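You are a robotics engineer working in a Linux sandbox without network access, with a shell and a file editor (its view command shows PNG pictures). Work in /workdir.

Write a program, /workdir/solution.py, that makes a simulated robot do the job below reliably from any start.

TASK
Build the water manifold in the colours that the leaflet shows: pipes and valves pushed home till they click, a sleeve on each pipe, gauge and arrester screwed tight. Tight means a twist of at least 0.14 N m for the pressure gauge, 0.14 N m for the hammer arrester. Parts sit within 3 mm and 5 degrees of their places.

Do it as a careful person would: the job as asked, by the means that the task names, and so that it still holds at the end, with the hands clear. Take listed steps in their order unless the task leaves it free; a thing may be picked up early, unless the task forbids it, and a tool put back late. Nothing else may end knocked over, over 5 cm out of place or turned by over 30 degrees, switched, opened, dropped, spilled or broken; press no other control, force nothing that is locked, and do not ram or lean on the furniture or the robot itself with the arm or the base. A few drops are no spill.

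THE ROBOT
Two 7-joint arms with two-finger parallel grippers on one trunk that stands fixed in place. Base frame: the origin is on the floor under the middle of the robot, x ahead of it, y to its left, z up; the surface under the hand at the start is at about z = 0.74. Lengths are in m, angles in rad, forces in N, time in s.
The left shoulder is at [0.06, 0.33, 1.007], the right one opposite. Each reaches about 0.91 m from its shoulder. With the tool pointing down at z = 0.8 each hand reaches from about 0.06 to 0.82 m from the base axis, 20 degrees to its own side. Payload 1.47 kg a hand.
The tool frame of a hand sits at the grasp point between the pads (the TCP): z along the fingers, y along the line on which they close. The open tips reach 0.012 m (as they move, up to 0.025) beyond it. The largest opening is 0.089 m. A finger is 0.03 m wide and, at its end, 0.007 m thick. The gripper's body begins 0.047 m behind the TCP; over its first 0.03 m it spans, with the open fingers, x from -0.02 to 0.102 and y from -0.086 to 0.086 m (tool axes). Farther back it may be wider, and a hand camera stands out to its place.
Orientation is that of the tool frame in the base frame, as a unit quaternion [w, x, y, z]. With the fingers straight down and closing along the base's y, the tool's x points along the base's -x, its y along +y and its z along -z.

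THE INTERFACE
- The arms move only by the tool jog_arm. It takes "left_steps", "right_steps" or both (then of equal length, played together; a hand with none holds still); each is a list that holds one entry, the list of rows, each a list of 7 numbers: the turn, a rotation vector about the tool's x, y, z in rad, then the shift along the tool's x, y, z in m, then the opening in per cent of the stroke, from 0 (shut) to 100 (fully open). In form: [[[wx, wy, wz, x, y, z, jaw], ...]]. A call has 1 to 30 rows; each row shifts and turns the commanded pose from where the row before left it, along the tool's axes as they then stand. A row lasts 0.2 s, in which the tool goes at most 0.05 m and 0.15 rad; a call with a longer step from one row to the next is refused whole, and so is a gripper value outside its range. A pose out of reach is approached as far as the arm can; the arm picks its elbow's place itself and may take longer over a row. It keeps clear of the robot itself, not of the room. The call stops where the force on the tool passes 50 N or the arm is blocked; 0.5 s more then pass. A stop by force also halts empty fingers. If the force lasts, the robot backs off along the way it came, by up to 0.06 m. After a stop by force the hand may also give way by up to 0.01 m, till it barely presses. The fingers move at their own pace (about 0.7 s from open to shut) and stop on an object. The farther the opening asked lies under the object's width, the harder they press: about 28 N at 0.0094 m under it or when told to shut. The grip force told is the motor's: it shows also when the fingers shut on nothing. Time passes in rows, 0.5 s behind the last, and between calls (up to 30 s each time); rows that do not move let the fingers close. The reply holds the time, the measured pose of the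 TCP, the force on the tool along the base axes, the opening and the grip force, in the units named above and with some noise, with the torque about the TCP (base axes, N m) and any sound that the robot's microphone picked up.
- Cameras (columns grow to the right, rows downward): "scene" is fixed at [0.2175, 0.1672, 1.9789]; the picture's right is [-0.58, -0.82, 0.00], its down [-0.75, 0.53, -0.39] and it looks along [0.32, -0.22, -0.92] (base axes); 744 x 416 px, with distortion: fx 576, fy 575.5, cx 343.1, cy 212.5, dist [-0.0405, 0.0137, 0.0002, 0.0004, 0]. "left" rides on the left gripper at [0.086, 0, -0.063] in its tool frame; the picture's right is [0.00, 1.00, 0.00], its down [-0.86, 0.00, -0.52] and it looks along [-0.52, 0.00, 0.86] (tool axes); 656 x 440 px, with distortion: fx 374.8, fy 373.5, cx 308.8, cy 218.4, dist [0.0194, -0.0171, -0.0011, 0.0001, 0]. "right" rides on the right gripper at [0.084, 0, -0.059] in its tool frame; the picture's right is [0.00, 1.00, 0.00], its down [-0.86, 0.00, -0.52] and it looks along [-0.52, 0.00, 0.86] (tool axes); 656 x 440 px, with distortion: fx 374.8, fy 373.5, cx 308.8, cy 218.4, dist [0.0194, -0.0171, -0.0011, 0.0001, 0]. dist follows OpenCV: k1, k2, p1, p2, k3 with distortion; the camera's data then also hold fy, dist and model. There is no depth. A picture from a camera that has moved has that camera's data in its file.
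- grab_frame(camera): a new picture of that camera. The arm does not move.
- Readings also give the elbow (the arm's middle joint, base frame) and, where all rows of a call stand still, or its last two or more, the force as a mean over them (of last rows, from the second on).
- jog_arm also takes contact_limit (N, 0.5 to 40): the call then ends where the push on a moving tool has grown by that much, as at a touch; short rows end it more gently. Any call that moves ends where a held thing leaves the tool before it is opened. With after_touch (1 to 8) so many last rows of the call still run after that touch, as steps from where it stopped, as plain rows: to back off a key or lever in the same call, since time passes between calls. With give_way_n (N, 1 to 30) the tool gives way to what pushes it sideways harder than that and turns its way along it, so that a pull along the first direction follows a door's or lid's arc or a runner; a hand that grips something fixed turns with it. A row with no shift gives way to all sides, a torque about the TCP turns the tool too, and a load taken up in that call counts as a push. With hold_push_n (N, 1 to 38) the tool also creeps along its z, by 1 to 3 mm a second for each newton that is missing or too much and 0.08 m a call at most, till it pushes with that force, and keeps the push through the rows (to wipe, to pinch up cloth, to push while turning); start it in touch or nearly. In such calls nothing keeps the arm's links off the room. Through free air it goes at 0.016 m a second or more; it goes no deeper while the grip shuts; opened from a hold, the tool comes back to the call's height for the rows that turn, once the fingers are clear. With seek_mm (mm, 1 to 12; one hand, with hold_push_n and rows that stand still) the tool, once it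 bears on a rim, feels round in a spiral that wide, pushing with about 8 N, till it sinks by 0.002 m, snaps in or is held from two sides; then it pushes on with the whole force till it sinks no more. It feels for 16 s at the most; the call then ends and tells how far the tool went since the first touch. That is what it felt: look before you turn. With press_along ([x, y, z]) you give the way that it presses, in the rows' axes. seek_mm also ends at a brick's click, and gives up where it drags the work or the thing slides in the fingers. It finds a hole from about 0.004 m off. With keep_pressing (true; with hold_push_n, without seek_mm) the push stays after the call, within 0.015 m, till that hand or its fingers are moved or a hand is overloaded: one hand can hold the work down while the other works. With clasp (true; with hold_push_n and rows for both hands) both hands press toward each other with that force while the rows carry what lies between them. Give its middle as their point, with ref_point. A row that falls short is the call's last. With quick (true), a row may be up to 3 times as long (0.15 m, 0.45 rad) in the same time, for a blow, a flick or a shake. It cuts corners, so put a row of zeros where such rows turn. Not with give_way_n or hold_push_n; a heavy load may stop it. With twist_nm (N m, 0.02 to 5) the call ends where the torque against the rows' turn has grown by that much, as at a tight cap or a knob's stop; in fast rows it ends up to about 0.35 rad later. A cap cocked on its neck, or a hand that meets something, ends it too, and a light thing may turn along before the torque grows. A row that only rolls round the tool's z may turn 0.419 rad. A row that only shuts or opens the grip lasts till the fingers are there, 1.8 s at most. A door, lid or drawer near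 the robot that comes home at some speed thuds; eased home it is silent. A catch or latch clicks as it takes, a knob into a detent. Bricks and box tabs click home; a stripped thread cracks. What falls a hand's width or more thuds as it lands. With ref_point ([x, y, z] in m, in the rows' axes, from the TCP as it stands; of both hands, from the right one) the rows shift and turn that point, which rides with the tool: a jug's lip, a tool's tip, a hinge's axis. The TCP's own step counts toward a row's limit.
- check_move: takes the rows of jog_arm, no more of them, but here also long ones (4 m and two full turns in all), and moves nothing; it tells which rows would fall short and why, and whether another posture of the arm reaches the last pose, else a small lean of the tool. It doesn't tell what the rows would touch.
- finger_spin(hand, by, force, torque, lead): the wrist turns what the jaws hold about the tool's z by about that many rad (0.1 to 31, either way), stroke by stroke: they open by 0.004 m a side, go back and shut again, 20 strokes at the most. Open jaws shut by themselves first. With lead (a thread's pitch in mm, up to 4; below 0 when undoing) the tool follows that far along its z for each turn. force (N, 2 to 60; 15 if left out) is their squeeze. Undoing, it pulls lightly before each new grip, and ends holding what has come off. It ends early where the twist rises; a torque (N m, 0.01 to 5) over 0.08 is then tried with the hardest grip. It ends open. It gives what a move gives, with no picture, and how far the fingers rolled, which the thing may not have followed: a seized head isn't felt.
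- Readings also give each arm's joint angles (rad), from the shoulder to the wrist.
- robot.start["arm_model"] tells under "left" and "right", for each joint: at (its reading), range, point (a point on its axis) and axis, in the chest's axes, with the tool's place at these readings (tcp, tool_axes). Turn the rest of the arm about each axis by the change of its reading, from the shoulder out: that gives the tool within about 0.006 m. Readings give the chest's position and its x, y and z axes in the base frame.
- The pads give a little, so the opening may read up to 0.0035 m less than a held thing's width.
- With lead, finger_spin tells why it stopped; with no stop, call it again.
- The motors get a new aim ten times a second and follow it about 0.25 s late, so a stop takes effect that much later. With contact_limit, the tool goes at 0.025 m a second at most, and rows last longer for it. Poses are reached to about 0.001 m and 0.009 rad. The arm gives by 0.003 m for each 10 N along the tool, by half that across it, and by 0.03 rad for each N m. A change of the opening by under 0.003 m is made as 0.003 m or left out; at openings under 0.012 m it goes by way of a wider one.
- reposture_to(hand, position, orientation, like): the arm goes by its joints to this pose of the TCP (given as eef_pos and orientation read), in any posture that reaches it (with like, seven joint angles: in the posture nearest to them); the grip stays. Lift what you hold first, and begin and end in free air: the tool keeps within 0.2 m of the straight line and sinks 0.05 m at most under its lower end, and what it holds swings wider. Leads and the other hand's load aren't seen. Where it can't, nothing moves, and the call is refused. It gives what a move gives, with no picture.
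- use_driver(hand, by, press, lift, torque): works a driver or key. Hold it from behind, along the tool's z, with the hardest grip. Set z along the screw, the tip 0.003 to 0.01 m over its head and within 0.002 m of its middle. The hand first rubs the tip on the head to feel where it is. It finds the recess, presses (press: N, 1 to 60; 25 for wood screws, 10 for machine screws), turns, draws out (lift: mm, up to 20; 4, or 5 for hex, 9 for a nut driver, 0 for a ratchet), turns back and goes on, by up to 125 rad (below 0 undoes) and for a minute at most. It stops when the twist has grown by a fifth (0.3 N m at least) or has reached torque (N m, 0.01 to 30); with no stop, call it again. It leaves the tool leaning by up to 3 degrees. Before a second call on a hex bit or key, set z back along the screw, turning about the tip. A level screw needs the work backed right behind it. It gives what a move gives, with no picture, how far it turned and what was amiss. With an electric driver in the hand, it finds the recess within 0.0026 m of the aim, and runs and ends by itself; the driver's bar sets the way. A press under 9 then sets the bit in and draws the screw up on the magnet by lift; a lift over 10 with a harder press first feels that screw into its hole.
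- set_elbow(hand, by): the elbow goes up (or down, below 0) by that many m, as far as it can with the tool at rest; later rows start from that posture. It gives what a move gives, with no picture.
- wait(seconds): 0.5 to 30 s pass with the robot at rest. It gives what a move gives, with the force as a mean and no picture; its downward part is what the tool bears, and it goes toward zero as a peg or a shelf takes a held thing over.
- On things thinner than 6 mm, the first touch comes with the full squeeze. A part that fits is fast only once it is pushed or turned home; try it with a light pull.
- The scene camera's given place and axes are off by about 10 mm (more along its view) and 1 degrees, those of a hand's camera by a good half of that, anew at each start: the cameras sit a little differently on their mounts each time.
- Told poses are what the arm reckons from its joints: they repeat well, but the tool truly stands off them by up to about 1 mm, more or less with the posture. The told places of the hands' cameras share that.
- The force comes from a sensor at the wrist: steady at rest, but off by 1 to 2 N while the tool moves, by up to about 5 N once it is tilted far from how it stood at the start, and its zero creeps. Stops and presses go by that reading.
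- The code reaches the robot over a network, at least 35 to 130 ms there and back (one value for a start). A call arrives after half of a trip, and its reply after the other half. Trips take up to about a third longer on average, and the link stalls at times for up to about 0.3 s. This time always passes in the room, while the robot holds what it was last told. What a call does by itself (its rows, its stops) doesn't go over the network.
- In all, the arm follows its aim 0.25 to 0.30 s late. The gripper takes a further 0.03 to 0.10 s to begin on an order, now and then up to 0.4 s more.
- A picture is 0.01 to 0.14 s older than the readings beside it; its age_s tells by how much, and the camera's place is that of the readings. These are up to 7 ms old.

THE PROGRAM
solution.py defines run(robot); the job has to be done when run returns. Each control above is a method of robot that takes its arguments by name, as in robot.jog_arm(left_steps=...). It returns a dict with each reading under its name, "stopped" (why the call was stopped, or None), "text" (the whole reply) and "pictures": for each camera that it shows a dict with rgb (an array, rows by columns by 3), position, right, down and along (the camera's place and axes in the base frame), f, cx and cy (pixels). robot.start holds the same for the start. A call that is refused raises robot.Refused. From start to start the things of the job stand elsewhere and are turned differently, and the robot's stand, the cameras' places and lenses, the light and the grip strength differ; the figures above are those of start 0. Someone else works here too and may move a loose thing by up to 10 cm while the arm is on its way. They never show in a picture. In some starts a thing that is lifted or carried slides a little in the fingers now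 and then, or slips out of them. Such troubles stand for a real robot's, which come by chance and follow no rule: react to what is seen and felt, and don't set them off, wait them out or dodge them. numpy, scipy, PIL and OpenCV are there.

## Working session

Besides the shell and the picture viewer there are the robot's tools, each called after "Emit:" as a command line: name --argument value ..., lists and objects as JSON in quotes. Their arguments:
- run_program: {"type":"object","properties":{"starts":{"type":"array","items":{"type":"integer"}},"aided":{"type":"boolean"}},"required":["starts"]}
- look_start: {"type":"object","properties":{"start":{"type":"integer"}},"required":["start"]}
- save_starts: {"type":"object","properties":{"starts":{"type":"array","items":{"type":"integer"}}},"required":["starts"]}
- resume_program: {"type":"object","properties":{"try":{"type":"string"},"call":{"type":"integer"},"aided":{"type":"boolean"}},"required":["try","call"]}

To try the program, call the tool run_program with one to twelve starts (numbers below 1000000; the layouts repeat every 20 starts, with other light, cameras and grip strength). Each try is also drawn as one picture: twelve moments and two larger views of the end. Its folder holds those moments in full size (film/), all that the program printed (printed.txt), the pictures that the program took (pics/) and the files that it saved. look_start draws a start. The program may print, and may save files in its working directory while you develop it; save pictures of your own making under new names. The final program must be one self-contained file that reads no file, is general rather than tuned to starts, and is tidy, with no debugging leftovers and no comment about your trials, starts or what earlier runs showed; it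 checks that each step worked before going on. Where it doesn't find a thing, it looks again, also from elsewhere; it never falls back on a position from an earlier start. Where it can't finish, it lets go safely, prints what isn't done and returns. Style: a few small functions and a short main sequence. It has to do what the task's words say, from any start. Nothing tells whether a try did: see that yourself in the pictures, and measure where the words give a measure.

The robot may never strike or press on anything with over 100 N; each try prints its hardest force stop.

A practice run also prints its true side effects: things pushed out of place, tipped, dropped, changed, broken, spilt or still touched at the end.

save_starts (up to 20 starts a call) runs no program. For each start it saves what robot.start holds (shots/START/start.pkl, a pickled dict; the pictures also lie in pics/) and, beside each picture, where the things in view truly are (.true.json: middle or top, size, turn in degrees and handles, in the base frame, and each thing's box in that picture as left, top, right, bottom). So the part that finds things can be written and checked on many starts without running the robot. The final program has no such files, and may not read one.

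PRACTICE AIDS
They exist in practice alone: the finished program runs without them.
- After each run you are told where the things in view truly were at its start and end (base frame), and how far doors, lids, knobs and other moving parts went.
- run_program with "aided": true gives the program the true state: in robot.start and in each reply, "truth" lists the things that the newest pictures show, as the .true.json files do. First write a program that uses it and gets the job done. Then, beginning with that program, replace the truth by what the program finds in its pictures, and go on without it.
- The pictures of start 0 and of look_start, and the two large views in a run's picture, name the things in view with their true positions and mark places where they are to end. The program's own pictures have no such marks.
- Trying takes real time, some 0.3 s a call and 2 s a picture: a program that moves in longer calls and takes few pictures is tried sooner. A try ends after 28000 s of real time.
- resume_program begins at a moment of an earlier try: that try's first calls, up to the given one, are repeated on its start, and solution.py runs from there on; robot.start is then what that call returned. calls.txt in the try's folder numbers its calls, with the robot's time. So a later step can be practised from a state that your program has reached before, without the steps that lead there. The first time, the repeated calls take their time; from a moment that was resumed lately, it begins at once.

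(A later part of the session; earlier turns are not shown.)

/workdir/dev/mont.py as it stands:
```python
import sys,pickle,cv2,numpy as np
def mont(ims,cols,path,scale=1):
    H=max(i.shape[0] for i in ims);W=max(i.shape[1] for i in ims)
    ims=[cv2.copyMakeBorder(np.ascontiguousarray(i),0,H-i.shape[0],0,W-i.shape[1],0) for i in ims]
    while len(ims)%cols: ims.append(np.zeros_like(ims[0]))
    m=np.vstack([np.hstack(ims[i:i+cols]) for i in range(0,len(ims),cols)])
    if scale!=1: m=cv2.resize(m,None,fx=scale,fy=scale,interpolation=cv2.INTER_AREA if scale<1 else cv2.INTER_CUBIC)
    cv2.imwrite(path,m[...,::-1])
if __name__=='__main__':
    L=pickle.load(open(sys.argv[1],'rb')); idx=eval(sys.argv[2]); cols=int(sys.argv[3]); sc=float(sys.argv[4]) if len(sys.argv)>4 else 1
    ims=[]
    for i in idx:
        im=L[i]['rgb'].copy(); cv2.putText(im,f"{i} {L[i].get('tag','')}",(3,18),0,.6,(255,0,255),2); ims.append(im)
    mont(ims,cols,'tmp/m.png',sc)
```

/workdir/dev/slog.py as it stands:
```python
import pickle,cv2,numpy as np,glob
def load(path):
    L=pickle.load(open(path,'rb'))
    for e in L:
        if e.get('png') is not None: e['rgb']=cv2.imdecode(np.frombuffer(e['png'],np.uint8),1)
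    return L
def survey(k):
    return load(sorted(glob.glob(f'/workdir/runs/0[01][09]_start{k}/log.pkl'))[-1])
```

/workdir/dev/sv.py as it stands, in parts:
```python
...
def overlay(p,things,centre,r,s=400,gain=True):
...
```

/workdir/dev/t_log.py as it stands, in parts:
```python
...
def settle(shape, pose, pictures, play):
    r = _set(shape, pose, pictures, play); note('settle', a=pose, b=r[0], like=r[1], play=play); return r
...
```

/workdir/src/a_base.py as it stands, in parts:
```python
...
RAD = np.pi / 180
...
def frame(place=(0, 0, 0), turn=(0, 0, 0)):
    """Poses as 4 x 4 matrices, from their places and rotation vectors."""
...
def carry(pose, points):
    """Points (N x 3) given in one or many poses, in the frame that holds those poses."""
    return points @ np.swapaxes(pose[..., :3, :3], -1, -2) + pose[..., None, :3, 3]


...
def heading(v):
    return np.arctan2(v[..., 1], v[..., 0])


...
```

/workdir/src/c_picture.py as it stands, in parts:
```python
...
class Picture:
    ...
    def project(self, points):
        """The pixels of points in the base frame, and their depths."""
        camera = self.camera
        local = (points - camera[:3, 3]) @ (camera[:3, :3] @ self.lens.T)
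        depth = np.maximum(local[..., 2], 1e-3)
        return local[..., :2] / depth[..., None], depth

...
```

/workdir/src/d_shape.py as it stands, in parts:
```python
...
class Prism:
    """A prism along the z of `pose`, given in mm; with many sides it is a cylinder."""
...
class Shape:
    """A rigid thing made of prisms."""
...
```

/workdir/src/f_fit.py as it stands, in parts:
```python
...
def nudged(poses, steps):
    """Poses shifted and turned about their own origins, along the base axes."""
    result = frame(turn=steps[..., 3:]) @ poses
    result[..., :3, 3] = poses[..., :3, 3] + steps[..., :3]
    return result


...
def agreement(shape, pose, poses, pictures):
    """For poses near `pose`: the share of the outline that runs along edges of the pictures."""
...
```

```bash
cd /workdir; cat src/k_job.py; cat dev/t_log.py; cat dev/yaw.py
```

```text
# ---------------------------------------------------------------- the leaflet

# In the leaflet's drawing of the finished manifold (half mm to the right and up): its left, right, lowest and
# highest corner, and the sleeves on each bar from the inlet end on.
CORNERS = np.array([(62, 68, 1), (261, 86, 1), (233, 36, 1), (124, 186, 1)])
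SLEEVES = {"red": ((123, 135, 1), (153.5, 129, 1), (184, 123, 1)),
           "blue": ((107.5, 109, 1), (138.5, 103.5, 1), (169.5, 97.5, 1))}
HUES = {"red": -3, "orange": 17, "yellow": 45, "green": 130, "blue": 222}


def read_sleeves(picture, leaflet):
    """The colours of the sleeves on each bar, or None where the picture doesn't show the drawing well."""
    face = np.dstack(np.broadcast_arrays(*on_leaflet(*np.meshgrid(np.arange(-80, 80, 0.5), np.arange(-5, 110, 0.5)))))
    pixels = np.float32(picture.project(carry(leaflet.pose, face / 1000))[0])
    sheet = cv2.remap(np.float32(picture.rgb) + 1, pixels, None, cv2.INTER_LINEAR, borderMode=cv2.BORDER_REPLICATE)
    sheet = cv2.cvtColor(np.float32(cv2.blur(sheet, (3, 3)) / np.percentile(sheet, 75, axis=(0, 1))), cv2.COLOR_RGB2HSV)
    ink = cv2.morphologyEx(np.uint8((sheet[..., 1] > 0.25) | (sheet[..., 2] < 0.55)), cv2.MORPH_OPEN, np.ones((3, 3)))
    blots = cv2.connectedComponents(ink)[1]
    drawing = np.argwhere(blots == blots[76, 160])[:, ::-1]
    corners = [drawing[np.argsort(drawing @ way)[-6:]].mean(0) for way in ((-1, -0.5), (1, 0.3), (0.3, -1), (0, 1))]
    warp, misses = np.linalg.lstsq(CORNERS, corners, rcond=None)[:2]
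    if misses.sum() > 6 or np.abs(warp[:2] - np.eye(2)).max() > 0.12:
        return None

    def colour(spot):
        hue, saturation, _ = sheet[tuple(np.int32(np.round(spot @ warp))[::-1])]
        return min(HUES, key=lambda name: abs((hue - HUES[name] + 180) % 360 - 180)) if saturation > 0.18 else "white"

    return {bar: [colour(spot) for spot in spots] for bar, spots in SLEEVES.items()}


def list_parts(board, sleeves):
    """The parts in the leaflet's order, each with its socket and the part that has to be there before it."""
    def part(kind, colour, socket, needs=None):
        thing = Thing(kind, colour)
        thing.home, thing.socket, thing.needs = board.pose.copy(), socket, needs
        return thing

    def on_board(kind, bar, y):
        return Thing(kind, bar if kind == "port" else None, board.pose @ frame((BARS[bar] / 1000, y / 1000, 0)))

    gauge = part("gauge", None, on_board("thread", "blue", THREAD))
    arrester = part("arrester", None, on_board("thread", "red", THREAD), gauge)
    pipes = [part("pipe", bar, on_board("port", bar, y)) for bar in BARS for y in PORTS]
    stubs = [Thing("pipe", pipe.colour, seat(pipe, FITS["pipe"][2])) for pipe in pipes]
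    rings = [part("sleeve", *facts) for facts in zip(sleeves["red"] + sleeves["blue"], stubs, pipes)]
    valves = [part("valve", stub.colour, stub, ring) for stub, ring in zip(stubs, rings)]
    return [gauge, arrester, *pipes, *rings, *valves]


# ---------------------------------------------------------------- the job

# Views of the left half of the bench: the point looked at (x, y), the tool's yaw and lean (degrees).
VIEWS = np.array([(0.45, 0.38, 0, 25), (0.76, 0.38, 0, 38), (0.74, 0.10, -25, 45), (0.48, 0.08, -70, 31),
                  (0.52, 0.22, 40, 3), (0.66, 0.28, 20, 60)])
PLAINEST_FIRST = ("board", "leaflet", "rack", "pipe", "gauge", "arrester", "valve", "sleeve")


def viewing(target, yaw, lean, distance):
    """The tool's poses from which its camera sees the target a little above the picture's middle."""
    return leaning(yaw, lean, target) @ frame((-0.086, 0, 0.063) - np.multiply.outer(distance, unit([-0.39, 0, 0.92])))


class Job:
    """The arms, what is known of the bench, and the steps of the job."""

    def __init__(self, robot):
        self.arms = [Arm(robot, hand) for hand in ("left", "right")]
        self.board, self.leaflet, self.rack = self.things = [Thing(kind) for kind in PLAINEST_FIRST[:3]]
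        self.parts, self.pictures = [], []
        self.upset, self.setbacks = True, 0

    def others(self, *things):
        return [other for other in self.things + self.parts if other not in things and other.pose is not None]

    @property
    def trust(self):
        """How much less likeness will do in a picture, once a step has had several setbacks."""
        return 0.1 * min(self.setbacks // 2, 3)

    def room(self, *without):
        """The free room; till the parts are listed, they may stand anywhere."""
        return Room(self.others(*without), 0.0 if self.parts else 0.105)

    def park(self, but=None):
        for arm in self.arms:
            if arm is not but and np.abs(arm.joints - arm.rest).max() > 0.05:
                travel(arm, self.room(arm.held), arm.rest)

    def photograph(self):
        """Takes pictures of the whole bench, each time from somewhat other places."""
        spread, self.pictures, room = bool(self.pictures) * np.array([0.04, 0.05, 25, 8]), [], self.room()
        for arm in self.arms:
            self.park(but=arm)
            arm.set_jaw(STROKE)
            x, y, yaw, lean = ((VIEWS + spread * DICE.uniform(-1, 1, VIEWS.shape)) * (1, arm.side, arm.side * RAD, RAD)).T
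            postures, strain = arm.chain.solve(viewing(np.column_stack([x, y, 0 * x + TABLE]), yaw, lean, 0.42))
            own = []
            for posture in postures[np.isfinite(strain) & (room.leeway(arm, postures) > 0.015)]:
                travel(arm, room, posture)
                own.append(arm.look())
            if arm.bench_colour is None:
                calibrate(arm, own)
            self.pictures += own

    def seek(self, things):
        """Finds things in the newest pictures. Board, leaflet and rack are otherwise taken to be where they were."""
        things = sorted(things, key=lambda thing: (PLAINEST_FIRST.index(thing.kind), thing.colour == "white"))
        before = [thing.pose for thing in things]
        for thing in things:
            thing.pose = None
        for thing, pose in zip(things, before):
            locate(thing, self.pictures, self.others(thing))
            if thing.pose is None and thing in self.things:
                thing.pose = pose

    def survey(self):
        """Seeks whatever is missing or is no longer where it was."""
        self.photograph()
        self.seek([thing for thing in self.things + self.parts
                   if thing.pose is None or (not thing.fitted and thing.match(self.pictures) < 0.1)])

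    def close_ups(self, target, yaws, leans, distances, things=()):
        """Pictures of a point, one after the other, from the nearest and handiest of the views given."""
        room, views = self.room(), []
        for arm in self.arms:
            costs, postures = room.rate(arm, viewing(target, yaws, leans, distances), STROKE, STROKE)
            costs += 10 * distances + 0.3 * np.linalg.norm(postures - arm.joints, axis=1)
            costs[room.leeway(arm, postures) < 0.015] = np.inf
            views += [(cost, arm, posture) for cost, posture in zip(costs, postures) if np.isfinite(cost)]
        for _, arm, posture in sorted(views, key=lambda view: view[0])[:6]:
            self.park(but=arm)
            arm.set_jaw(STROKE)
            travel(arm, room, posture)
            yield arm.look(things)

    def read_leaflet(self):
        """Reads the sleeves' colours from close by, till two views agree."""
        target, readings = carry(self.leaflet.pose, np.array([on_leaflet(0, 50)]) / 1000)[0], []
        for picture in self.close_ups(target, *DICE.uniform((-0.5, 0.9, 0.22), (0.5, 1.15, 0.34), (60, 3)).T):
            reading = read_sleeves(picture, self.leaflet)
            if reading and reading in readings:
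                return reading
            readings.append(reading)
        self.leaflet.pose = None
        raise Setback("the leaflet could not be read")

    def sight_handle(self, valve):
        """Looks at a standing valve from above, for the way that its handle points."""
        target = carry(valve.pose, np.array([[-0.0245, 0, 0.018]]))[0]
        views = DICE.uniform((-1.6, 0.36, 0.16), (1.6, 0.44, 0.2), (60, 3)).T
        for picture in self.close_ups(target, *views, self.others(valve)):
            confirm(valve, picture, self.trust)
            if find_handle(valve, picture):
                return
        raise Setback("its handle was not found")

    def take_stock(self):
        """Lists and finds the parts, and gives those that are alike to their sockets from left to right."""
        if any(thing.pose is None for thing in self.things):
            raise Setback("board, leaflet or rack not found")
        self.parts = list_parts(self.board, self.read_leaflet())
        self.seek(self.parts)
        for sort in {(part.kind, part.colour) for part in self.parts}:
            alike = [part for part in self.parts if (part.kind, part.colour) == sort and part.pose is not None]
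            poses = sorted((part.pose for part in alike), key=lambda pose: pose[1, 3])
            for part, pose in zip(sorted(alike, key=lambda part: part.socket.pose[1, 3]), poses):
                part.pose = pose

    def planner(self, part, things):
        return Planner(self.arms, part, Room(things), 0.3 * self.setbacks)

    def hemmed_in_later(self, part):
        """Whether the parts that are fitted before it will make it much harder to take."""
        earlier = self.parts[:self.parts.index(part)]
        fitted = [Thing(other.kind, other.colour, seat(other, FITS[other.kind][2])) for other in earlier]
        now, later = (self.planner(part, things).ease_of_taking(part.pose)
                      for things in (self.others(part), self.others(part, *earlier) + fitted))
        return later > min(now + 0.7, 2.5)

    def next_move(self, part, may_fit):
        """The next move for the part, or else one that takes a neighbour out of its way."""
        near = sorted((other for other in self.others() if other in self.parts and not other.fitted
                       and gap(other.pose, part.pose) < 0.13), key=lambda other: gap(other.pose, part.pose))
        for thing in near:
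            move = self.planner(thing, self.others(thing)).plan(thing.pose, may_fit=may_fit and thing is part)
            if np.isfinite(move.cost):
                return thing, move
            if thing is part and np.isinf(self.planner(part, self.others(*near)).ease_of_taking(part.pose)):
                break
        return part, None

    def slide_free(self, part):
        """Slides a part along itself to where a hand can take it."""
        planner, best = self.planner(part, self.others(part)), (np.inf,)
        for distance, turn in itertools.product((0.03, 0.06, 0.09, 0.12), np.arange(0, 360, 45) * RAD):
            shift = frame(turn=(heading(part.pose[:3, 2]) + turn) * UP)[:3, 0] * distance
            shifts = np.linspace(0, 1, 9)[:, None] * shift
            swept = planner.room.distance(carry(frame(shifts) @ part.pose, part.shape.skin[0][::5, :3])).min(1)
            if np.all(swept >= min(swept[0], 0)) and on_bench(part.top + 2 * shift):
                cost, *choice = pressing(self.arms, planner.room, part.top + shifts)
                cost += planner.ease_of_taking(frame(shift) @ part.pose) + 5 * distance + 3 * abs(np.sin(turn))
                best = min(best, (cost, *choice, shift), key=lambda option: option[0])
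        if np.isinf(best[0]):
            raise Setback("no hand can take it")
        _, arm, tool, posture, shift = best
        self.park(but=arm)
        draw_out(arm, self.room(), tool, posture, shift)
        part.pose = None
        self.survey()

    def carry_out(self, thing, move):
        """Takes a part and puts it into its socket or on the bench; tells whether it was taken."""
        others = self.others(thing)
        self.park(but=move.arm)
        if not take(thing, move, others, self.trust):
            return False
        if move.final:
            fit(move, others, self.trust)
        else:
            set_down(move, others)
            confirm(thing, move.arm.look(others), self.trust)
        return True

    def finish(self, part):
        """Makes a part that stands in its socket click home."""
        if part.kind != "sleeve":
            cost, arm, tool, posture = pressing(self.arms, self.room(part), [part.top])
            if np.isinf(cost):
                raise Setback("no hand can press it")
            self.park(but=arm)
            press_home(arm, self.room(), tool, posture)
        part.pose, part.fitted = seat(part, FITS[part.kind][2]), True

    def work_on(self, part, may_fit=True):
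        """Fits a part, or only moves it to a free spot."""
        try:
            for _ in range(12):
                if part.pose is None:
                    raise Setback("it was not found")
                if is_lodged(part) and part.kind == "valve":
                    self.sight_handle(part)
                if is_lodged(part) and part.kind not in SCREWED and abs(askew(part)) < 2.5 * RAD:
                    return self.finish(part)
                thing, move = self.next_move(part, may_fit)
                if move is None:
                    self.slide_free(part)
                elif self.carry_out(thing, move) and thing is part and (part.fitted or not may_fit):
                    return
            raise Setback("it takes too many moves")
        except Setback:
            part.pose = None
            raise

    def empty_hands(self):
        """Lifts the hands clear and puts down what they hold."""
        for arm in self.arms:
            others = self.others(arm.held)
            rise(arm, Room(others))
            if arm.held:
                set_down(self.planner(arm.held, others).put_aside(arm), others)

    def lower_and_open(self):
        """Lowers whatever could not be put aside till it rests, and lets go."""
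        for arm in self.arms:
            if arm.held:
                arm.feel_down(raised(arm.aim, TABLE - arm.aim[2, 3]), slowly=0)
                let_go(arm, self.others(arm.held))

    def attempt(self, name, step, *arguments, tries=12):
        """Does a step; after each setback it empties the hands, looks at the whole bench and begins anew."""
        for self.setbacks in range(tries):
            try:
                if self.upset:
                    self.empty_hands()
                    self.survey()
                    self.upset = False
                return step(*arguments)
            except Setback as setback:
                self.upset = True
                print(f"{name}: {setback}")

    def withdraw(self):
        """Leaves the hands empty and clear of the work."""
        for step, tries in ((self.empty_hands, 1), (self.lower_and_open, 1), (self.park, 3)):
            self.upset = False
            self.attempt("withdrawing", step, tries=tries)


def run(robot):
    job = Job(robot)
    job.attempt("taking stock", job.take_stock)
    for part in job.parts:
        if part.pose is not None and job.hemmed_in_later(part):
            job.attempt(part, job.work_on, part, False, tries=3)
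    for part in job.parts:
        if part.is_due():
            job.attempt(part, job.work_on, part)
    job.withdraw()
    missing = [str(part) for part in job.parts if not part.fitted] if job.parts else ["any part"]
    print("Not fitted: " + ", ".join(missing) if missing else "The manifold is built.")
import pickle, time, traceback
LOG, _JOB, _N = [], [], [0, 0.0, 0]
_CAP = 14
def _state():
    return [(t.kind, t.colour, None if t.pose is None else t.pose.copy(), t.fitted) for t in _JOB[0].things+_JOB[0].parts] if _JOB else []
def note(what, **k): LOG.append(dict(what=what, n=_N[0], t=_N[1], **k))
class _Robot:
    def __init__(s, r): s.r, s.start, s.Refused = r, r.start, r.Refused
    def __getattr__(s, name):
        def f(**k):
            try: rep = getattr(s.r, name)(**k)
            except s.r.Refused as e:
                _N[0] += 1; note('refused', name=name, args=k, text=str(e)); raise
            _N[0] += 1; _N[1] = rep.get('time', _N[1])
            note('call', name=name, args=k, rep={a: b for a, b in rep.items() if a != 'pictures'})
            return rep
        return f
_P = Picture.__init__
def _pi(s, shot, arm):
    _P(s, shot, arm); s.no = len(LOG)
    note('pic', shot=dict(shot, rgb=None), png=cv2.imencode('.png', shot['rgb'])[1].tobytes(), pose=arm.pose, opening=arm.opening, hand=arm.hand)
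Picture.__init__ = _pi
_J = Job.__init__
def _ji(s, robot): _J(s, robot); _JOB[:] = [s]
Job.__init__ = _ji
def _brief(x):
    if isinstance(x, Thing): return str(x)
    if isinstance(x, Arm): return x.hand
    if isinstance(x, Picture): return x.arm.hand
    if isinstance(x, Move): return x._replace(arm=x.arm and x.arm.hand)._asdict()
    if isinstance(x, (np.ndarray, float, int, bool, str, dict, np.floating, np.bool_)) or x is None: return x
    if isinstance(x, tuple): return [_brief(y) for y in x]
    return type(x).__name__
def _extra():
    j = _JOB[0]
    return dict(state=_state(), arms={a.hand: dict(grip=a.grip, held=a.held and (j.things+j.parts).index(a.held), pose=a.pose, mount=a.mount_error, bench=a.bench_colour) for a in j.arms},
                sockets=[p.socket.pose.copy() for p in j.parts], cpu=time.process_time())
def _wrap(f, name):
    def g(*a, **k):
        note('in', name=name, args=[_brief(x) for x in (a[1::-1] if name in ('confirm', 'find_handle') else a)], **_extra())
        try: r = f(*a, **k)
        except Exception as e:
            note('exc', name=name, text=repr(e), **_extra()); raise
        note('out', name=name, res=_brief(r), **_extra()); return r
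    return g
for _n in 'confirm find_handle measure_grip take let_go set_down sight_socket insert screw_tight fit touch press_home draw_out'.split():
    if _n in globals(): globals()[_n] = _wrap(globals()[_n], _n)
for _n in 'survey sight_handle read_leaflet next_move empty_hands finish slide_free work_on'.split():
    if hasattr(Job, _n): setattr(Job, _n, _wrap(getattr(Job, _n), _n))
_S = Job.survey
def _sv(s):
    _N[2] += 1
    if _N[2] > _CAP: raise SystemError('too many surveys')
    return _S(s)
Job.survey = _sv
_set = settle
def settle(shape, pose, pictures, play):
    r = _set(shape, pose, pictures, play); note('settle', a=pose, b=r[0], like=r[1], play=play); return r
_run = run
def run(robot):
    note('start', rep={a: b for a, b in robot.start.items() if a != 'pictures'})
    try: _run(_Robot(robot))
    except Exception: print(traceback.format_exc()[-900:])
    finally:
        note('end', **_extra()); pickle.dump(LOG, open('log.pkl', 'wb'))
from lv import *
from acc import true_of
def yaw(T): return np.degrees(heading(T[:3,0]))
for k in eval(sys.argv[2]):
    g=Log(sys.argv[1],k)
    print('==',k,'board yaw %.1f'%yaw(g.L[-1]['state'][0][2]))
    for i,e in enumerate(g.L):
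        if e['what']=='in' and e['name']=='find_handle':
            j=next(j for j in range(i+1,len(g.L)) if g.L[j]['what'] in('out','exc') and g.L[j]['name']==e['name']); o=g.L[j]; h=e['args'][0]
            s=[x for x in g.L[i:j] if x['what']=='settle'][0]; a,b=s['a'],s['b']
            t=true_of(g,j,'valve',a)
            if t and np.linalg.norm(np.array(t['centre'])-a[:3,3])>.02: t=None
            T=o['arms'][h]['pose']
            later=[x for x in g.L[j:] if x['what']=='call' and x['name']=='grab_frame' for x in x['rep'].get('truth') or [] if 'valve' in x['name'] and np.linalg.norm(np.array(x['centre'])-a[:3,3]+(.0075,0,0))<.006]
            nx=next(x for x in g.L[j:] if x['what']=='in' and x['name'] in('finish','take','find_handle','survey'))['name']
            print(k,s['n'],h[0],e['args'][1][0],np.round(a[:2,3],3),'cam%.0f'%((np.degrees(heading(T[:3,0]))-yaw(a)+180)%360-180),'prior %.1f'%yaw(a),'-> %.1f (%.2f)'%(yaw(b),s['like']),*(('TRUE',(t['yaw']+90+180)%360-180,'tilt',t['tilt'],np.round((b[:3,3]-.0075*b[:3,0]-t['centre'])*1000,1)) if t else ()),nx,'END',later and later[-1]['yaw']+90)
```

```bash
cd /workdir/dev; cat x.py | head -60; cat lv.py | head -70; ls ../tmp | tail -30; nproc; free -g
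```

```text
from lv import *
from acc import true_of
D=[]
for k in (100,104,105,106,107,108):
    g=Log(16,k)
    for i,e in enumerate(g.L):
        if e['what']=='in' and e['name']=='find_handle':
            j=next(j for j in range(i,len(g.L)) if g.L[j]['what']=='settle'); s=g.L[j]
            t=true_of(g,j,'valve',s['a'])
            if not t or np.linalg.norm(np.array(t['centre'])-s['a'][:3,3])>.02: continue
            p=g.pic(max(x for x in g.pics() if x<j))
            D.append((k,s['n'],p,s['a'],s['b'],e['args'][1].split()[0],t['yaw']+90))
pickle.dump(D,open('/workdir/tmp/handles.pkl','wb'))
ims=[]
for k,n,p,a,b,c,y in D[::7][:12]:
    im=overlay(p,[],carry(b,np.array([[-.012,0,.025]]))[0],.03,s=480); cv2.putText(im,f"{k} {n}",(3,18),0,.6,(255,0,255),2); ims.append(im)
mont(ims,4,'/workdir/tmp/m.png',1); print(len(D))
"""log viewer: python3 lv.py RUN START [from to] """
from sv import *
import sys,re
np.set_printoptions(precision=3,suppress=True,linewidth=220)
class Log:
    def __init__(s,run,k):
        s.L=pickle.load(open(glob.glob(f'/workdir/runs/{int(run):03d}_start{k}/log.pkl')[0],'rb')); s.k=k
    def ctx(s,i): return next(e for e in s.L[i:] if 'arms' in e and e['arms'][s.L[i].get('hand','left')]['bench'] is not None)
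    def pic(s,i):
        e=s.L[i]; a=s.ctx(i)['arms'][e['hand']]
        arm=types.SimpleNamespace(hand=e['hand'],mount_error=a['mount'],bench_colour=a['bench'],held=None,pose=e['pose'],opening=e['opening'])
        return Picture(dict(e['shot'],rgb=cv2.imdecode(np.frombuffer(e['png'],np.uint8),1)),arm)
    def things(s,i):
        e=next(e for e in s.L[i:] if 'state' in e); T=[]
        for k,c,p,f in e['state']: T.append(Thing(k,c,p)); T[-1].fitted=f
        return T
    def pics(s,a=0,b=None): return [i for i,e in enumerate(s.L) if e['what']=='pic' and a<=e['n']<=(b or 1e9)]
    def truth(s,i):
        for e in s.L[i::-1]:
            if e['what']=='call' and e['name']=='grab_frame': return e['rep'].get('truth')
    def show(s,a=0,b=1e9,calls=True):
        for i,e in enumerate(s.L):
            if not a<=e['n']<=b: continue
            w=e['what']
            if w=='call' and calls and e['name']!='grab_frame':
                A,r=e['args'],e['rep']; h=A.get('hand') or ('left' if 'left_steps' in A else 'right')
                o={k:v for k,v in A.items() if k not in('hand','left_steps','right_steps','position','orientation','like','press_along')}
                x=''
                if e['name']=='jog_arm':
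                    R=np.array(A[h+'_steps'][0]); x=f"{len(R)}r {np.round(R[:,3:6].sum(0)*1000,1)}"
                    if not R[:,:6].any() and not o and r['stopped'] is None and s.L[i+1].get('name')=='grab_frame': continue
                q=r[h+'_orientation']; M=Rotation.from_quat([*q[1:],q[0]]).as_matrix()
                t=' | '.join(l for l in r['text'].split('\n') if not re.match(r'(time|left.|right.|chest|picture|stops so|stopped: None)',l))[:160]
                print(e['n'],f"{e['t']:.0f}s",h[0],e['name'][:3],x,o or '',np.round(np.array(r[h+'_eef_pos'])*1000,1),f"y{np.degrees(np.arctan2(-M[0,1],M[1,1])):.0f} l{np.degrees(np.arctan2(M[2,0],-M[2,2])):.0f}",'F',np.round(r[h+'_wrist_force'],0),f"o{r[h+'_opening']*1000:.1f}",t)
            elif w=='pic' and calls: print(e['n'],'  PIC',i)
            elif w=='refused': print(e['n'],'REFUSED',e['text'][:200])
            elif w=='exc' and e['name'] not in('fit','insert','sight_socket'): print(e['n'],'  EXC',e['name'],e['text'])
            elif w=='in' and e['name']=='work_on': print(e['n'],'=====',e['args'][1:])
            elif w=='out' and e['name']=='next_move':
                t,m=e['res']; print(e['n'],'--',t,'NO MOVE') if m is None else print(e['n'],'--',t,m['arm'],'final' if m['final'] else f"stop {m['place'][:3,3]} z{m['place'][2,2]:.1f}",f"cost {m['cost']:.1f} w {m['width']*1000:.1f} op {m['opening']*1000:.1f} grip",np.round(m['grip'][:3,3]*1000),np.round(m['grip'][:3,2],2))
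            elif w=='settle' and calls: print(e['n'],'    settle %.2f'%e['like'],np.round((e['b']-e['a'])[:3,3]*1000,1))
            elif w=='out' and e['name'] in(*['confirm']*calls,'read_leaflet','screw_tight','finish'): print(e['n'],'  ',e['name'],e['res'])
    def view(s,idx,cols=2,scale=1,over=True,path='/workdir/tmp/m.png'):
        ims=[]
        for i in idx:
            p=s.pic(i); im=draw(p,s.things(i) if over else []); cv2.putText(im,f"{i} n{s.L[i]['n']}",(3,18),0,.6,(255,0,255),2); ims.append(im)
        mont(ims,cols,path,scale)
if __name__=='__main__':
    a=sys.argv; g=Log(a[1],a[2])
    g.show(int(a[3]),int(a[4])) if len(a)>3 else g.show(calls=False)
found18.pkl
found19.pkl
found2.pkl
found3.pkl
found4.pkl
found5.pkl
found6.pkl
found7.pkl
found8.pkl
found9.pkl
fx4.pkl
handles.pkl
held_pipes.pkl
k0.txt
k1.txt
l005.png
l007.png
l009.png
m.png
m1.png
m2.png
oldfound
recal.txt
sc0.png
sc1.png
sc2.png
sc3.png
sc4.png
t.py
x.txt
2
               total        used        free      shared  buff/cache   available
Mem:               3           0           2           0           0           3
Swap:              0           0           0
```

```bash
cd /workdir/dev; cat sv.py | head -60; cat > x.py <<'E'
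from lv import *
D=pickle.load(open('/workdir/tmp/handles.pkl','rb'))
ims=[]
def ortho(p,pose,z,s=480,half=.025,c=(-.015,0)):
    g=np.linspace(-half,half,s); X,Y=np.meshgrid(g,g)
    pts=np.stack([X+c[0],-Y+c[1],0*X+z],-1).reshape(-1,3)
    px=np.float32(p.project(carry(pose,pts))[0].reshape(s,s,2))
    return cv2.remap(p.rgb,px,None,cv2.INTER_CUBIC)
for k,n,p,a,b,c,y in D[::7][:12]:
    T=a.copy(); T[:3,:3]=frame(turn=(0,0,y*RAD))[:3,:3]
    im=ortho(p,T,.018)
    eye=(np.linalg.inv(T)@p.camera)[:3,3]*1000
    im=im.copy(); cv2.putText(im,f"{k} {n} {np.round(eye)}",(3,18),0,.6,(255,0,255),2)
    for x in (-29,-20):
        u=int((x+15+25)/50*480); cv2.line(im,(u,0),(u,60),(0,255,0),1)
    for yy in (-4.5,0,4.5):
        v=int((25-yy)/50*480); cv2.line(im,(0,v),(60,v),(0,255,0),1)
    ims.append(im)
mont(ims,4,'/workdir/tmp/m.png',1)
E
OMP_NUM_THREADS=1 python3 x.py
```

```text
import glob,types,pickle,os,json,time
from slog import *
exec(''.join(open(f).read() for f in sorted(glob.glob('/workdir/src/*.py'))))
np.set_printoptions(precision=2,suppress=True,linewidth=200)
def pics(k,cal=True,L=None):
    L=L or survey(k); arms={h:types.SimpleNamespace(hand=h,mount_error=np.zeros(6),bench_colour=None,held=None) for h in('left','right')}; P=[]
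    for e in L:
        a=arms[e['hand']]; a.pose=e['pose']; a.opening=e['opening']; P.append(Picture(e,a))
    if cal:
        C=pickle.load(open('/workdir/tmp/cal.pkl','rb'))
        for h in arms:
            arms[h].mount_error=C[k,h]
            arms[h].bench_colour=np.median(np.vstack([p.rgb[:280:4,::4].reshape(-1,3) for p in P[:12] if p.arm.hand==h]),0)
    return arms,P
def truth(k): return json.load(open(f'/workdir/shots/{k}/pics/000_scene.true.json'))['things']
from mont import mont
def overlay(p,things,centre,r,s=400,gain=True):
    (px,),(d,)=p.project(np.array([centre])); h=r*375/d; k=s/2/h
    M=np.array([[1/k,0,px[0]-h],[0,1/k,px[1]-h]])
    im=cv2.warpAffine(p.rgb,M,(s,s),flags=cv2.INTER_CUBIC|cv2.WARP_INVERSE_MAP)
    im=np.clip(im/p.arm.bench_colour*(180,170,155),0,255).astype(np.uint8)
    for sh,T in things:
        pts,dirs,m=sh.outline((np.linalg.inv(T)@p.camera)[:3,3])
        if not len(pts): continue
        for u in (p.project(carry(T,pts))[0]-px+h)*k: cv2.circle(im,(int(u[0]*16),int(u[1]*16)),16,(0,255,255),-1,cv2.LINE_AA,4)
    return im
def old(run):
    L=pickle.load(open(f'/workdir/runs/{run}_start0/log.pkl','rb'))
    for e in L: e['pose']=frame(e['p'],turn_of(np.array(e['R']))); e['opening']=e['open']
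    arms,P0=pics(0); P=[]
    for e in L:
        a=arms[e['hand']]; a.pose=e['pose']; a.opening=e['opening']; P.append(Picture(e,a)); P[-1].tag=e.get('tag','')
    return P
COL=np.array([(255,0,0),(255,140,0),(150,70,30),(160,140,0),(255,255,0),(0,200,0),(0,60,255),(255,255,255),(170,170,220),(60,0,90),(230,190,150),(60,60,60),(0,0,0)],np.uint8)
def labels(p):
    e=p.evidence[:-1]; l=COL[e.argmax(0)]; l[e.max(0)<=0]=(110,110,110); l[p.depth<.13]//=2; return l
def draw(p,things,k=1):
    im=cv2.resize(p.rgb,None,fx=k,fy=k,interpolation=2)
    for t in things:
        if t.pose is None: continue
        pts,dirs,m=t.shape.outline((np.linalg.inv(t.pose)@p.camera)[:3,3])
        if len(pts):
            for u in (p.project(carry(t.pose,pts))[0]+.5)*k-.5:
                if abs(u).max()<3000: cv2.circle(im,(int(u[0]*16),int(u[1]*16)),8,(0,255,255),-1,cv2.LINE_AA,4)
    return im
def found(k): return [Thing(*f) for f in pickle.load(open(f'/workdir/tmp/found{k}.pkl','rb'))]
```

View /workdir/tmp/m.png

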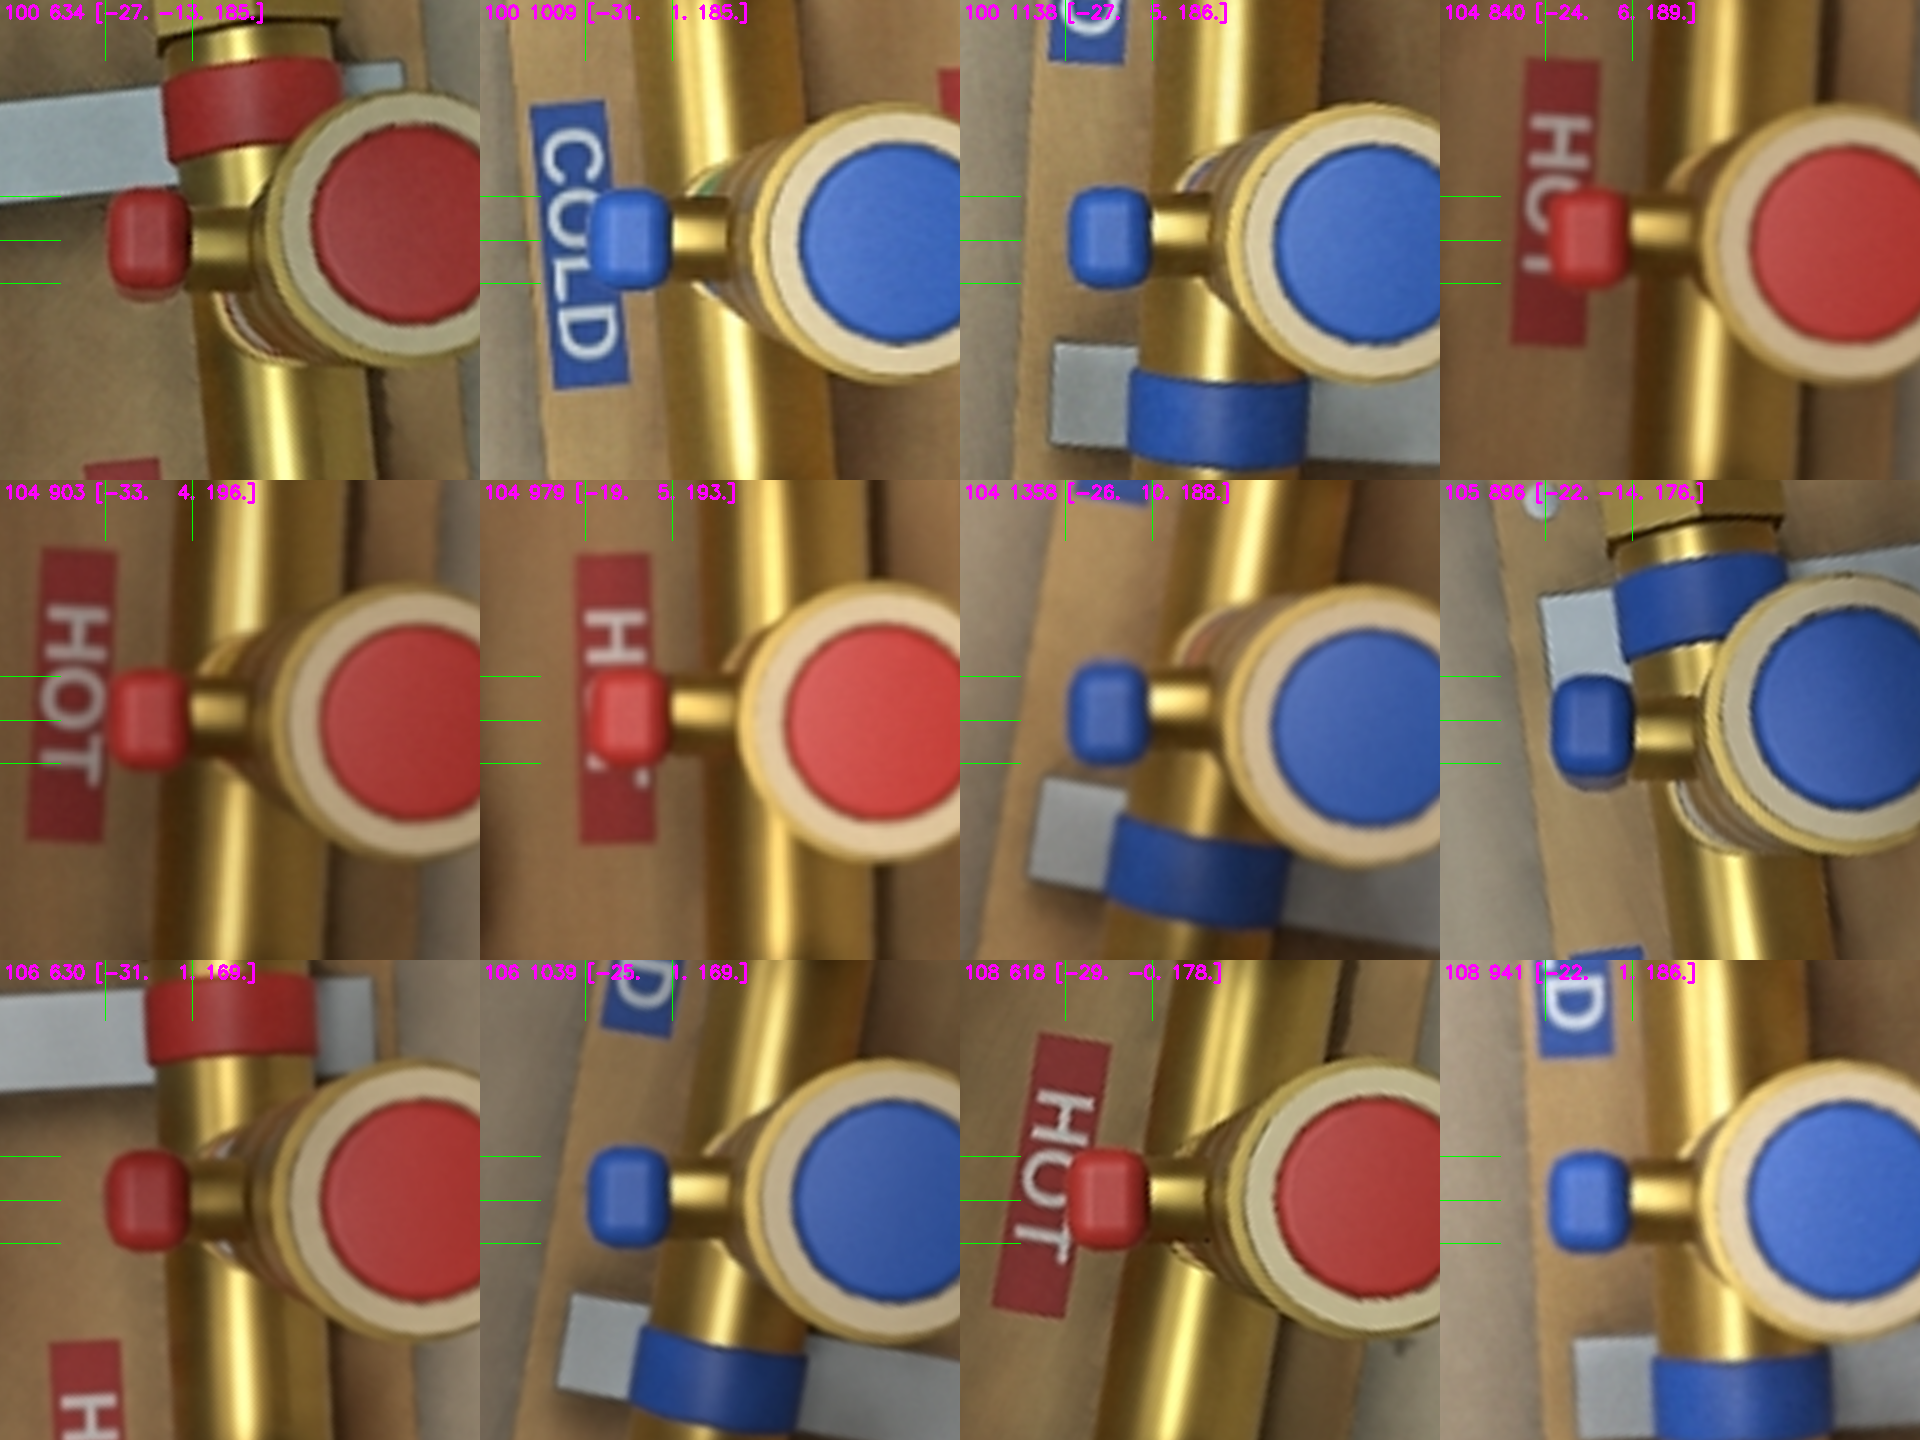

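```bash
cd /workdir/dev; cat > x.py <<'E'
from lv import *
D=pickle.load(open('/workdir/tmp/handles.pkl','rb'))
def yaw(T): return np.degrees(heading(T[:3,0]))
def test(name,mk):
    S={c:mk(c) for c in('red','blue')}; E=[];L=[]
    for k,n,p,a,b,c,y in D:
        pose,l=settle(S[c],a,[p],np.diag([0,0,0,0,0,.2])); E.append((yaw(pose)-y+180)%360-180); L.append(l)
    E=np.array(E); print(name,'mean %.2f sd %.2f max %.1f'%(E.mean(),E.std(),abs(E).max()),'like',np.percentile(L,[0,10,50,100]),flush=True); return E
for a,b,h,r in ((4.25,5.3,17,3.7),(4.25,5.5,17,3.7),(4.25,5.1,17,3.7),(4.25,5.3,17,3.5),(4.25,5.3,17,4),(4.,5.3,17,3.7)):
    E=test((a,b,h,r),lambda c:Shape([Prism("brass", r, 13, 21, 12, turn=(0, -90, 0)),Prism(c,(a,b),-h,h,4,at=(-24.5,0,0),weight=4)],grain=.002))
print(np.round(E,1))
E
OMP_NUM_THREADS=1 python3 x.py
```

```text
(4.25, 5.3, 17, 3.7) mean 0.69 sd 1.92 max 4.9 like [0.251 0.316 0.48  0.623]
(4.25, 5.5, 17, 3.7) mean 0.50 sd 1.99 max 6.0 like [0.19  0.322 0.462 0.635]
(4.25, 5.1, 17, 3.7) mean 0.94 sd 1.59 max 5.2 like [0.246 0.333 0.502 0.655]
(4.25, 5.3, 17, 3.5) mean 0.63 sd 2.12 max 5.1 like [0.216 0.314 0.462 0.63 ]
(4.25, 5.3, 17, 4) mean 0.56 sd 1.29 max 4.8 like [0.155 0.269 0.452 0.614]
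(4.0, 5.3, 17, 3.7) mean 0.88 sd 1.74 max 4.8 like [0.208 0.312 0.477 0.598]
[-0.3  3.1  1.6 -3.1  0.4  0.7 -1.  -1.4  4.8  2.7  0.7  0.2  0.7  0.1  0.1  1.   0.4  0.1  0.8  4.   1.   0.2 -4.2  0.5  3.5  2.   0.9  3.4  0.9 -0.3 -1.6 -0.7 -0.4 -2.5 -0.1 -0.9  3.2  0.4  0.4 -3.6 -0.3  3.2 -0.5
  0.8  0.4  1.2  0.5  1.3 -0.2  4.3  0.8  4.8  0.5  1.   0.4  0.   0.4  0.5  1.   1.2  1.9  3.1  0.4  0.5 -0.2  1.5  0.7  4.4  2.8  3.8  0.1  1.9  0.6  0.3  2.6  2.4  0.6  2.1]
```

```bash
cd /workdir/dev; cat > x.py <<'E'
from lv import *
D=pickle.load(open('/workdir/tmp/handles.pkl','rb'))
def yaw(T): return np.degrees(heading(T[:3,0]))
a_,b_,h,r=4.25,5.3,17,3.7
S={c:Shape([Prism("brass", r, 13, 21, 12, turn=(0, -90, 0)),Prism(c,(a_,b_),-h,h,4,at=(-24.5,0,0),weight=4)],grain=.002) for c in('red','blue')}
ims=[]
for i in (1,3,8,19,22,27,39,49):
    k,n,p,a,b,c,y=D[i]
    T=a.copy(); T[:3,:3]=frame(turn=(0,0,y*RAD))[:3,:3]
    ys=np.arange(-8,8.1,1); P=nudged(T,np.column_stack([np.zeros((len(ys),5)),ys*RAD]))
    print(i,'prior %.1f'%(yaw(a)-y),np.round(agreement(S[c],a,P,[p]),2)); print('          ',np.round(agreement(S[c],T,P,[p]),2))
    pose,l=settle(S[c],a,[p],np.diag([0,0,0,0,0,.2])); print('   ',yaw(pose)-y,l)
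    ims.append(overlay(p,[(S[c],pose)],carry(T,np.array([[-.02,0,.018]]))[0],.018,s=480))
mont(ims,4,'/workdir/tmp/m.png',1)
E
OMP_NUM_THREADS=1 python3 x.py
```

```text
1 prior 2.0 [0.21 0.24 0.35 0.29 0.33 0.39 0.33 0.46 0.5  0.5  0.51 0.46 0.39 0.22 0.15 0.06 0.03]
           [0.21 0.24 0.36 0.3  0.34 0.39 0.33 0.45 0.5  0.49 0.51 0.46 0.38 0.22 0.14 0.06 0.03]
    -0.062079373063115284 0.5053508497527018
3 prior -2.0 [0.2  0.15 0.27 0.27 0.29 0.4  0.43 0.37 0.42 0.45 0.45 0.35 0.35 0.32 0.22 0.15 0.15]
           [0.2  0.15 0.27 0.27 0.29 0.4  0.44 0.38 0.42 0.45 0.45 0.35 0.35 0.32 0.22 0.15 0.15]
    0.6868848915089902 0.4532361188360659
8 prior 5.0 [0.09 0.2  0.26 0.2  0.23 0.3  0.35 0.31 0.17 0.31 0.32 0.41 0.47 0.47 0.22 0.08 0.1 ]
           [0.09 0.2  0.26 0.21 0.22 0.29 0.36 0.33 0.18 0.31 0.33 0.41 0.47 0.48 0.22 0.07 0.11]
    4.734684793434699 0.4818252489634523
19 prior -9.7 [ 0.02  0.04  0.05  0.02  0.19  0.05  0.12  0.15  0.24  0.23  0.25  0.23  0.06  0.02  0.02  0.05 -0.07]
           [ 0.1   0.07  0.06  0.04  0.19  0.05  0.13  0.19  0.28  0.24  0.29  0.25  0.1   0.06  0.05  0.1  -0.03]
    0.10170501842657664 0.27361082683649063
22 prior -2.7 [ 0.02  0.16  0.05  0.13  0.21  0.17  0.15  0.15  0.24  0.24  0.16  0.16  0.1   0.01 -0.02  0.01 -0.06]
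           [-0.03  0.07 -0.02  0.1   0.17  0.17  0.16  0.16  0.26  0.26  0.18  0.2   0.15  0.03 -0.02 -0.02 -0.1 ]
    0.07198216337018337 0.27235794401739516
27 prior 4.1 [ 0.01  0.06  0.08  0.01  0.15  0.34  0.27  0.29  0.18  0.32  0.32  0.36  0.22  0.11  0.01 -0.06 -0.13]
           [ 0.01  0.1   0.14  0.    0.11  0.3   0.25  0.26  0.15  0.29  0.3   0.35  0.21  0.14  0.04  0.01 -0.06]
    3.045389020427086 0.37505199795483635
39 prior -9.7 [0.25 0.24 0.34 0.45 0.49 0.43 0.37 0.35 0.35 0.44 0.42 0.41 0.34 0.25 0.22 0.12 0.05]
           [ 0.15  0.14  0.26  0.37  0.42  0.35  0.34  0.34  0.37  0.47  0.45  0.43  0.35  0.26  0.19  0.1  -0.01]
    -4.461449861840176 0.4750407054164539
49 prior 8.0 [0.06 0.13 0.18 0.3  0.37 0.44 0.45 0.45 0.43 0.5  0.49 0.47 0.55 0.48 0.38 0.3  0.19]
           [0.07 0.14 0.2  0.32 0.4  0.45 0.48 0.47 0.47 0.52 0.51 0.48 0.55 0.47 0.38 0.31 0.19]
    4.099767877164345 0.544750901860105
```

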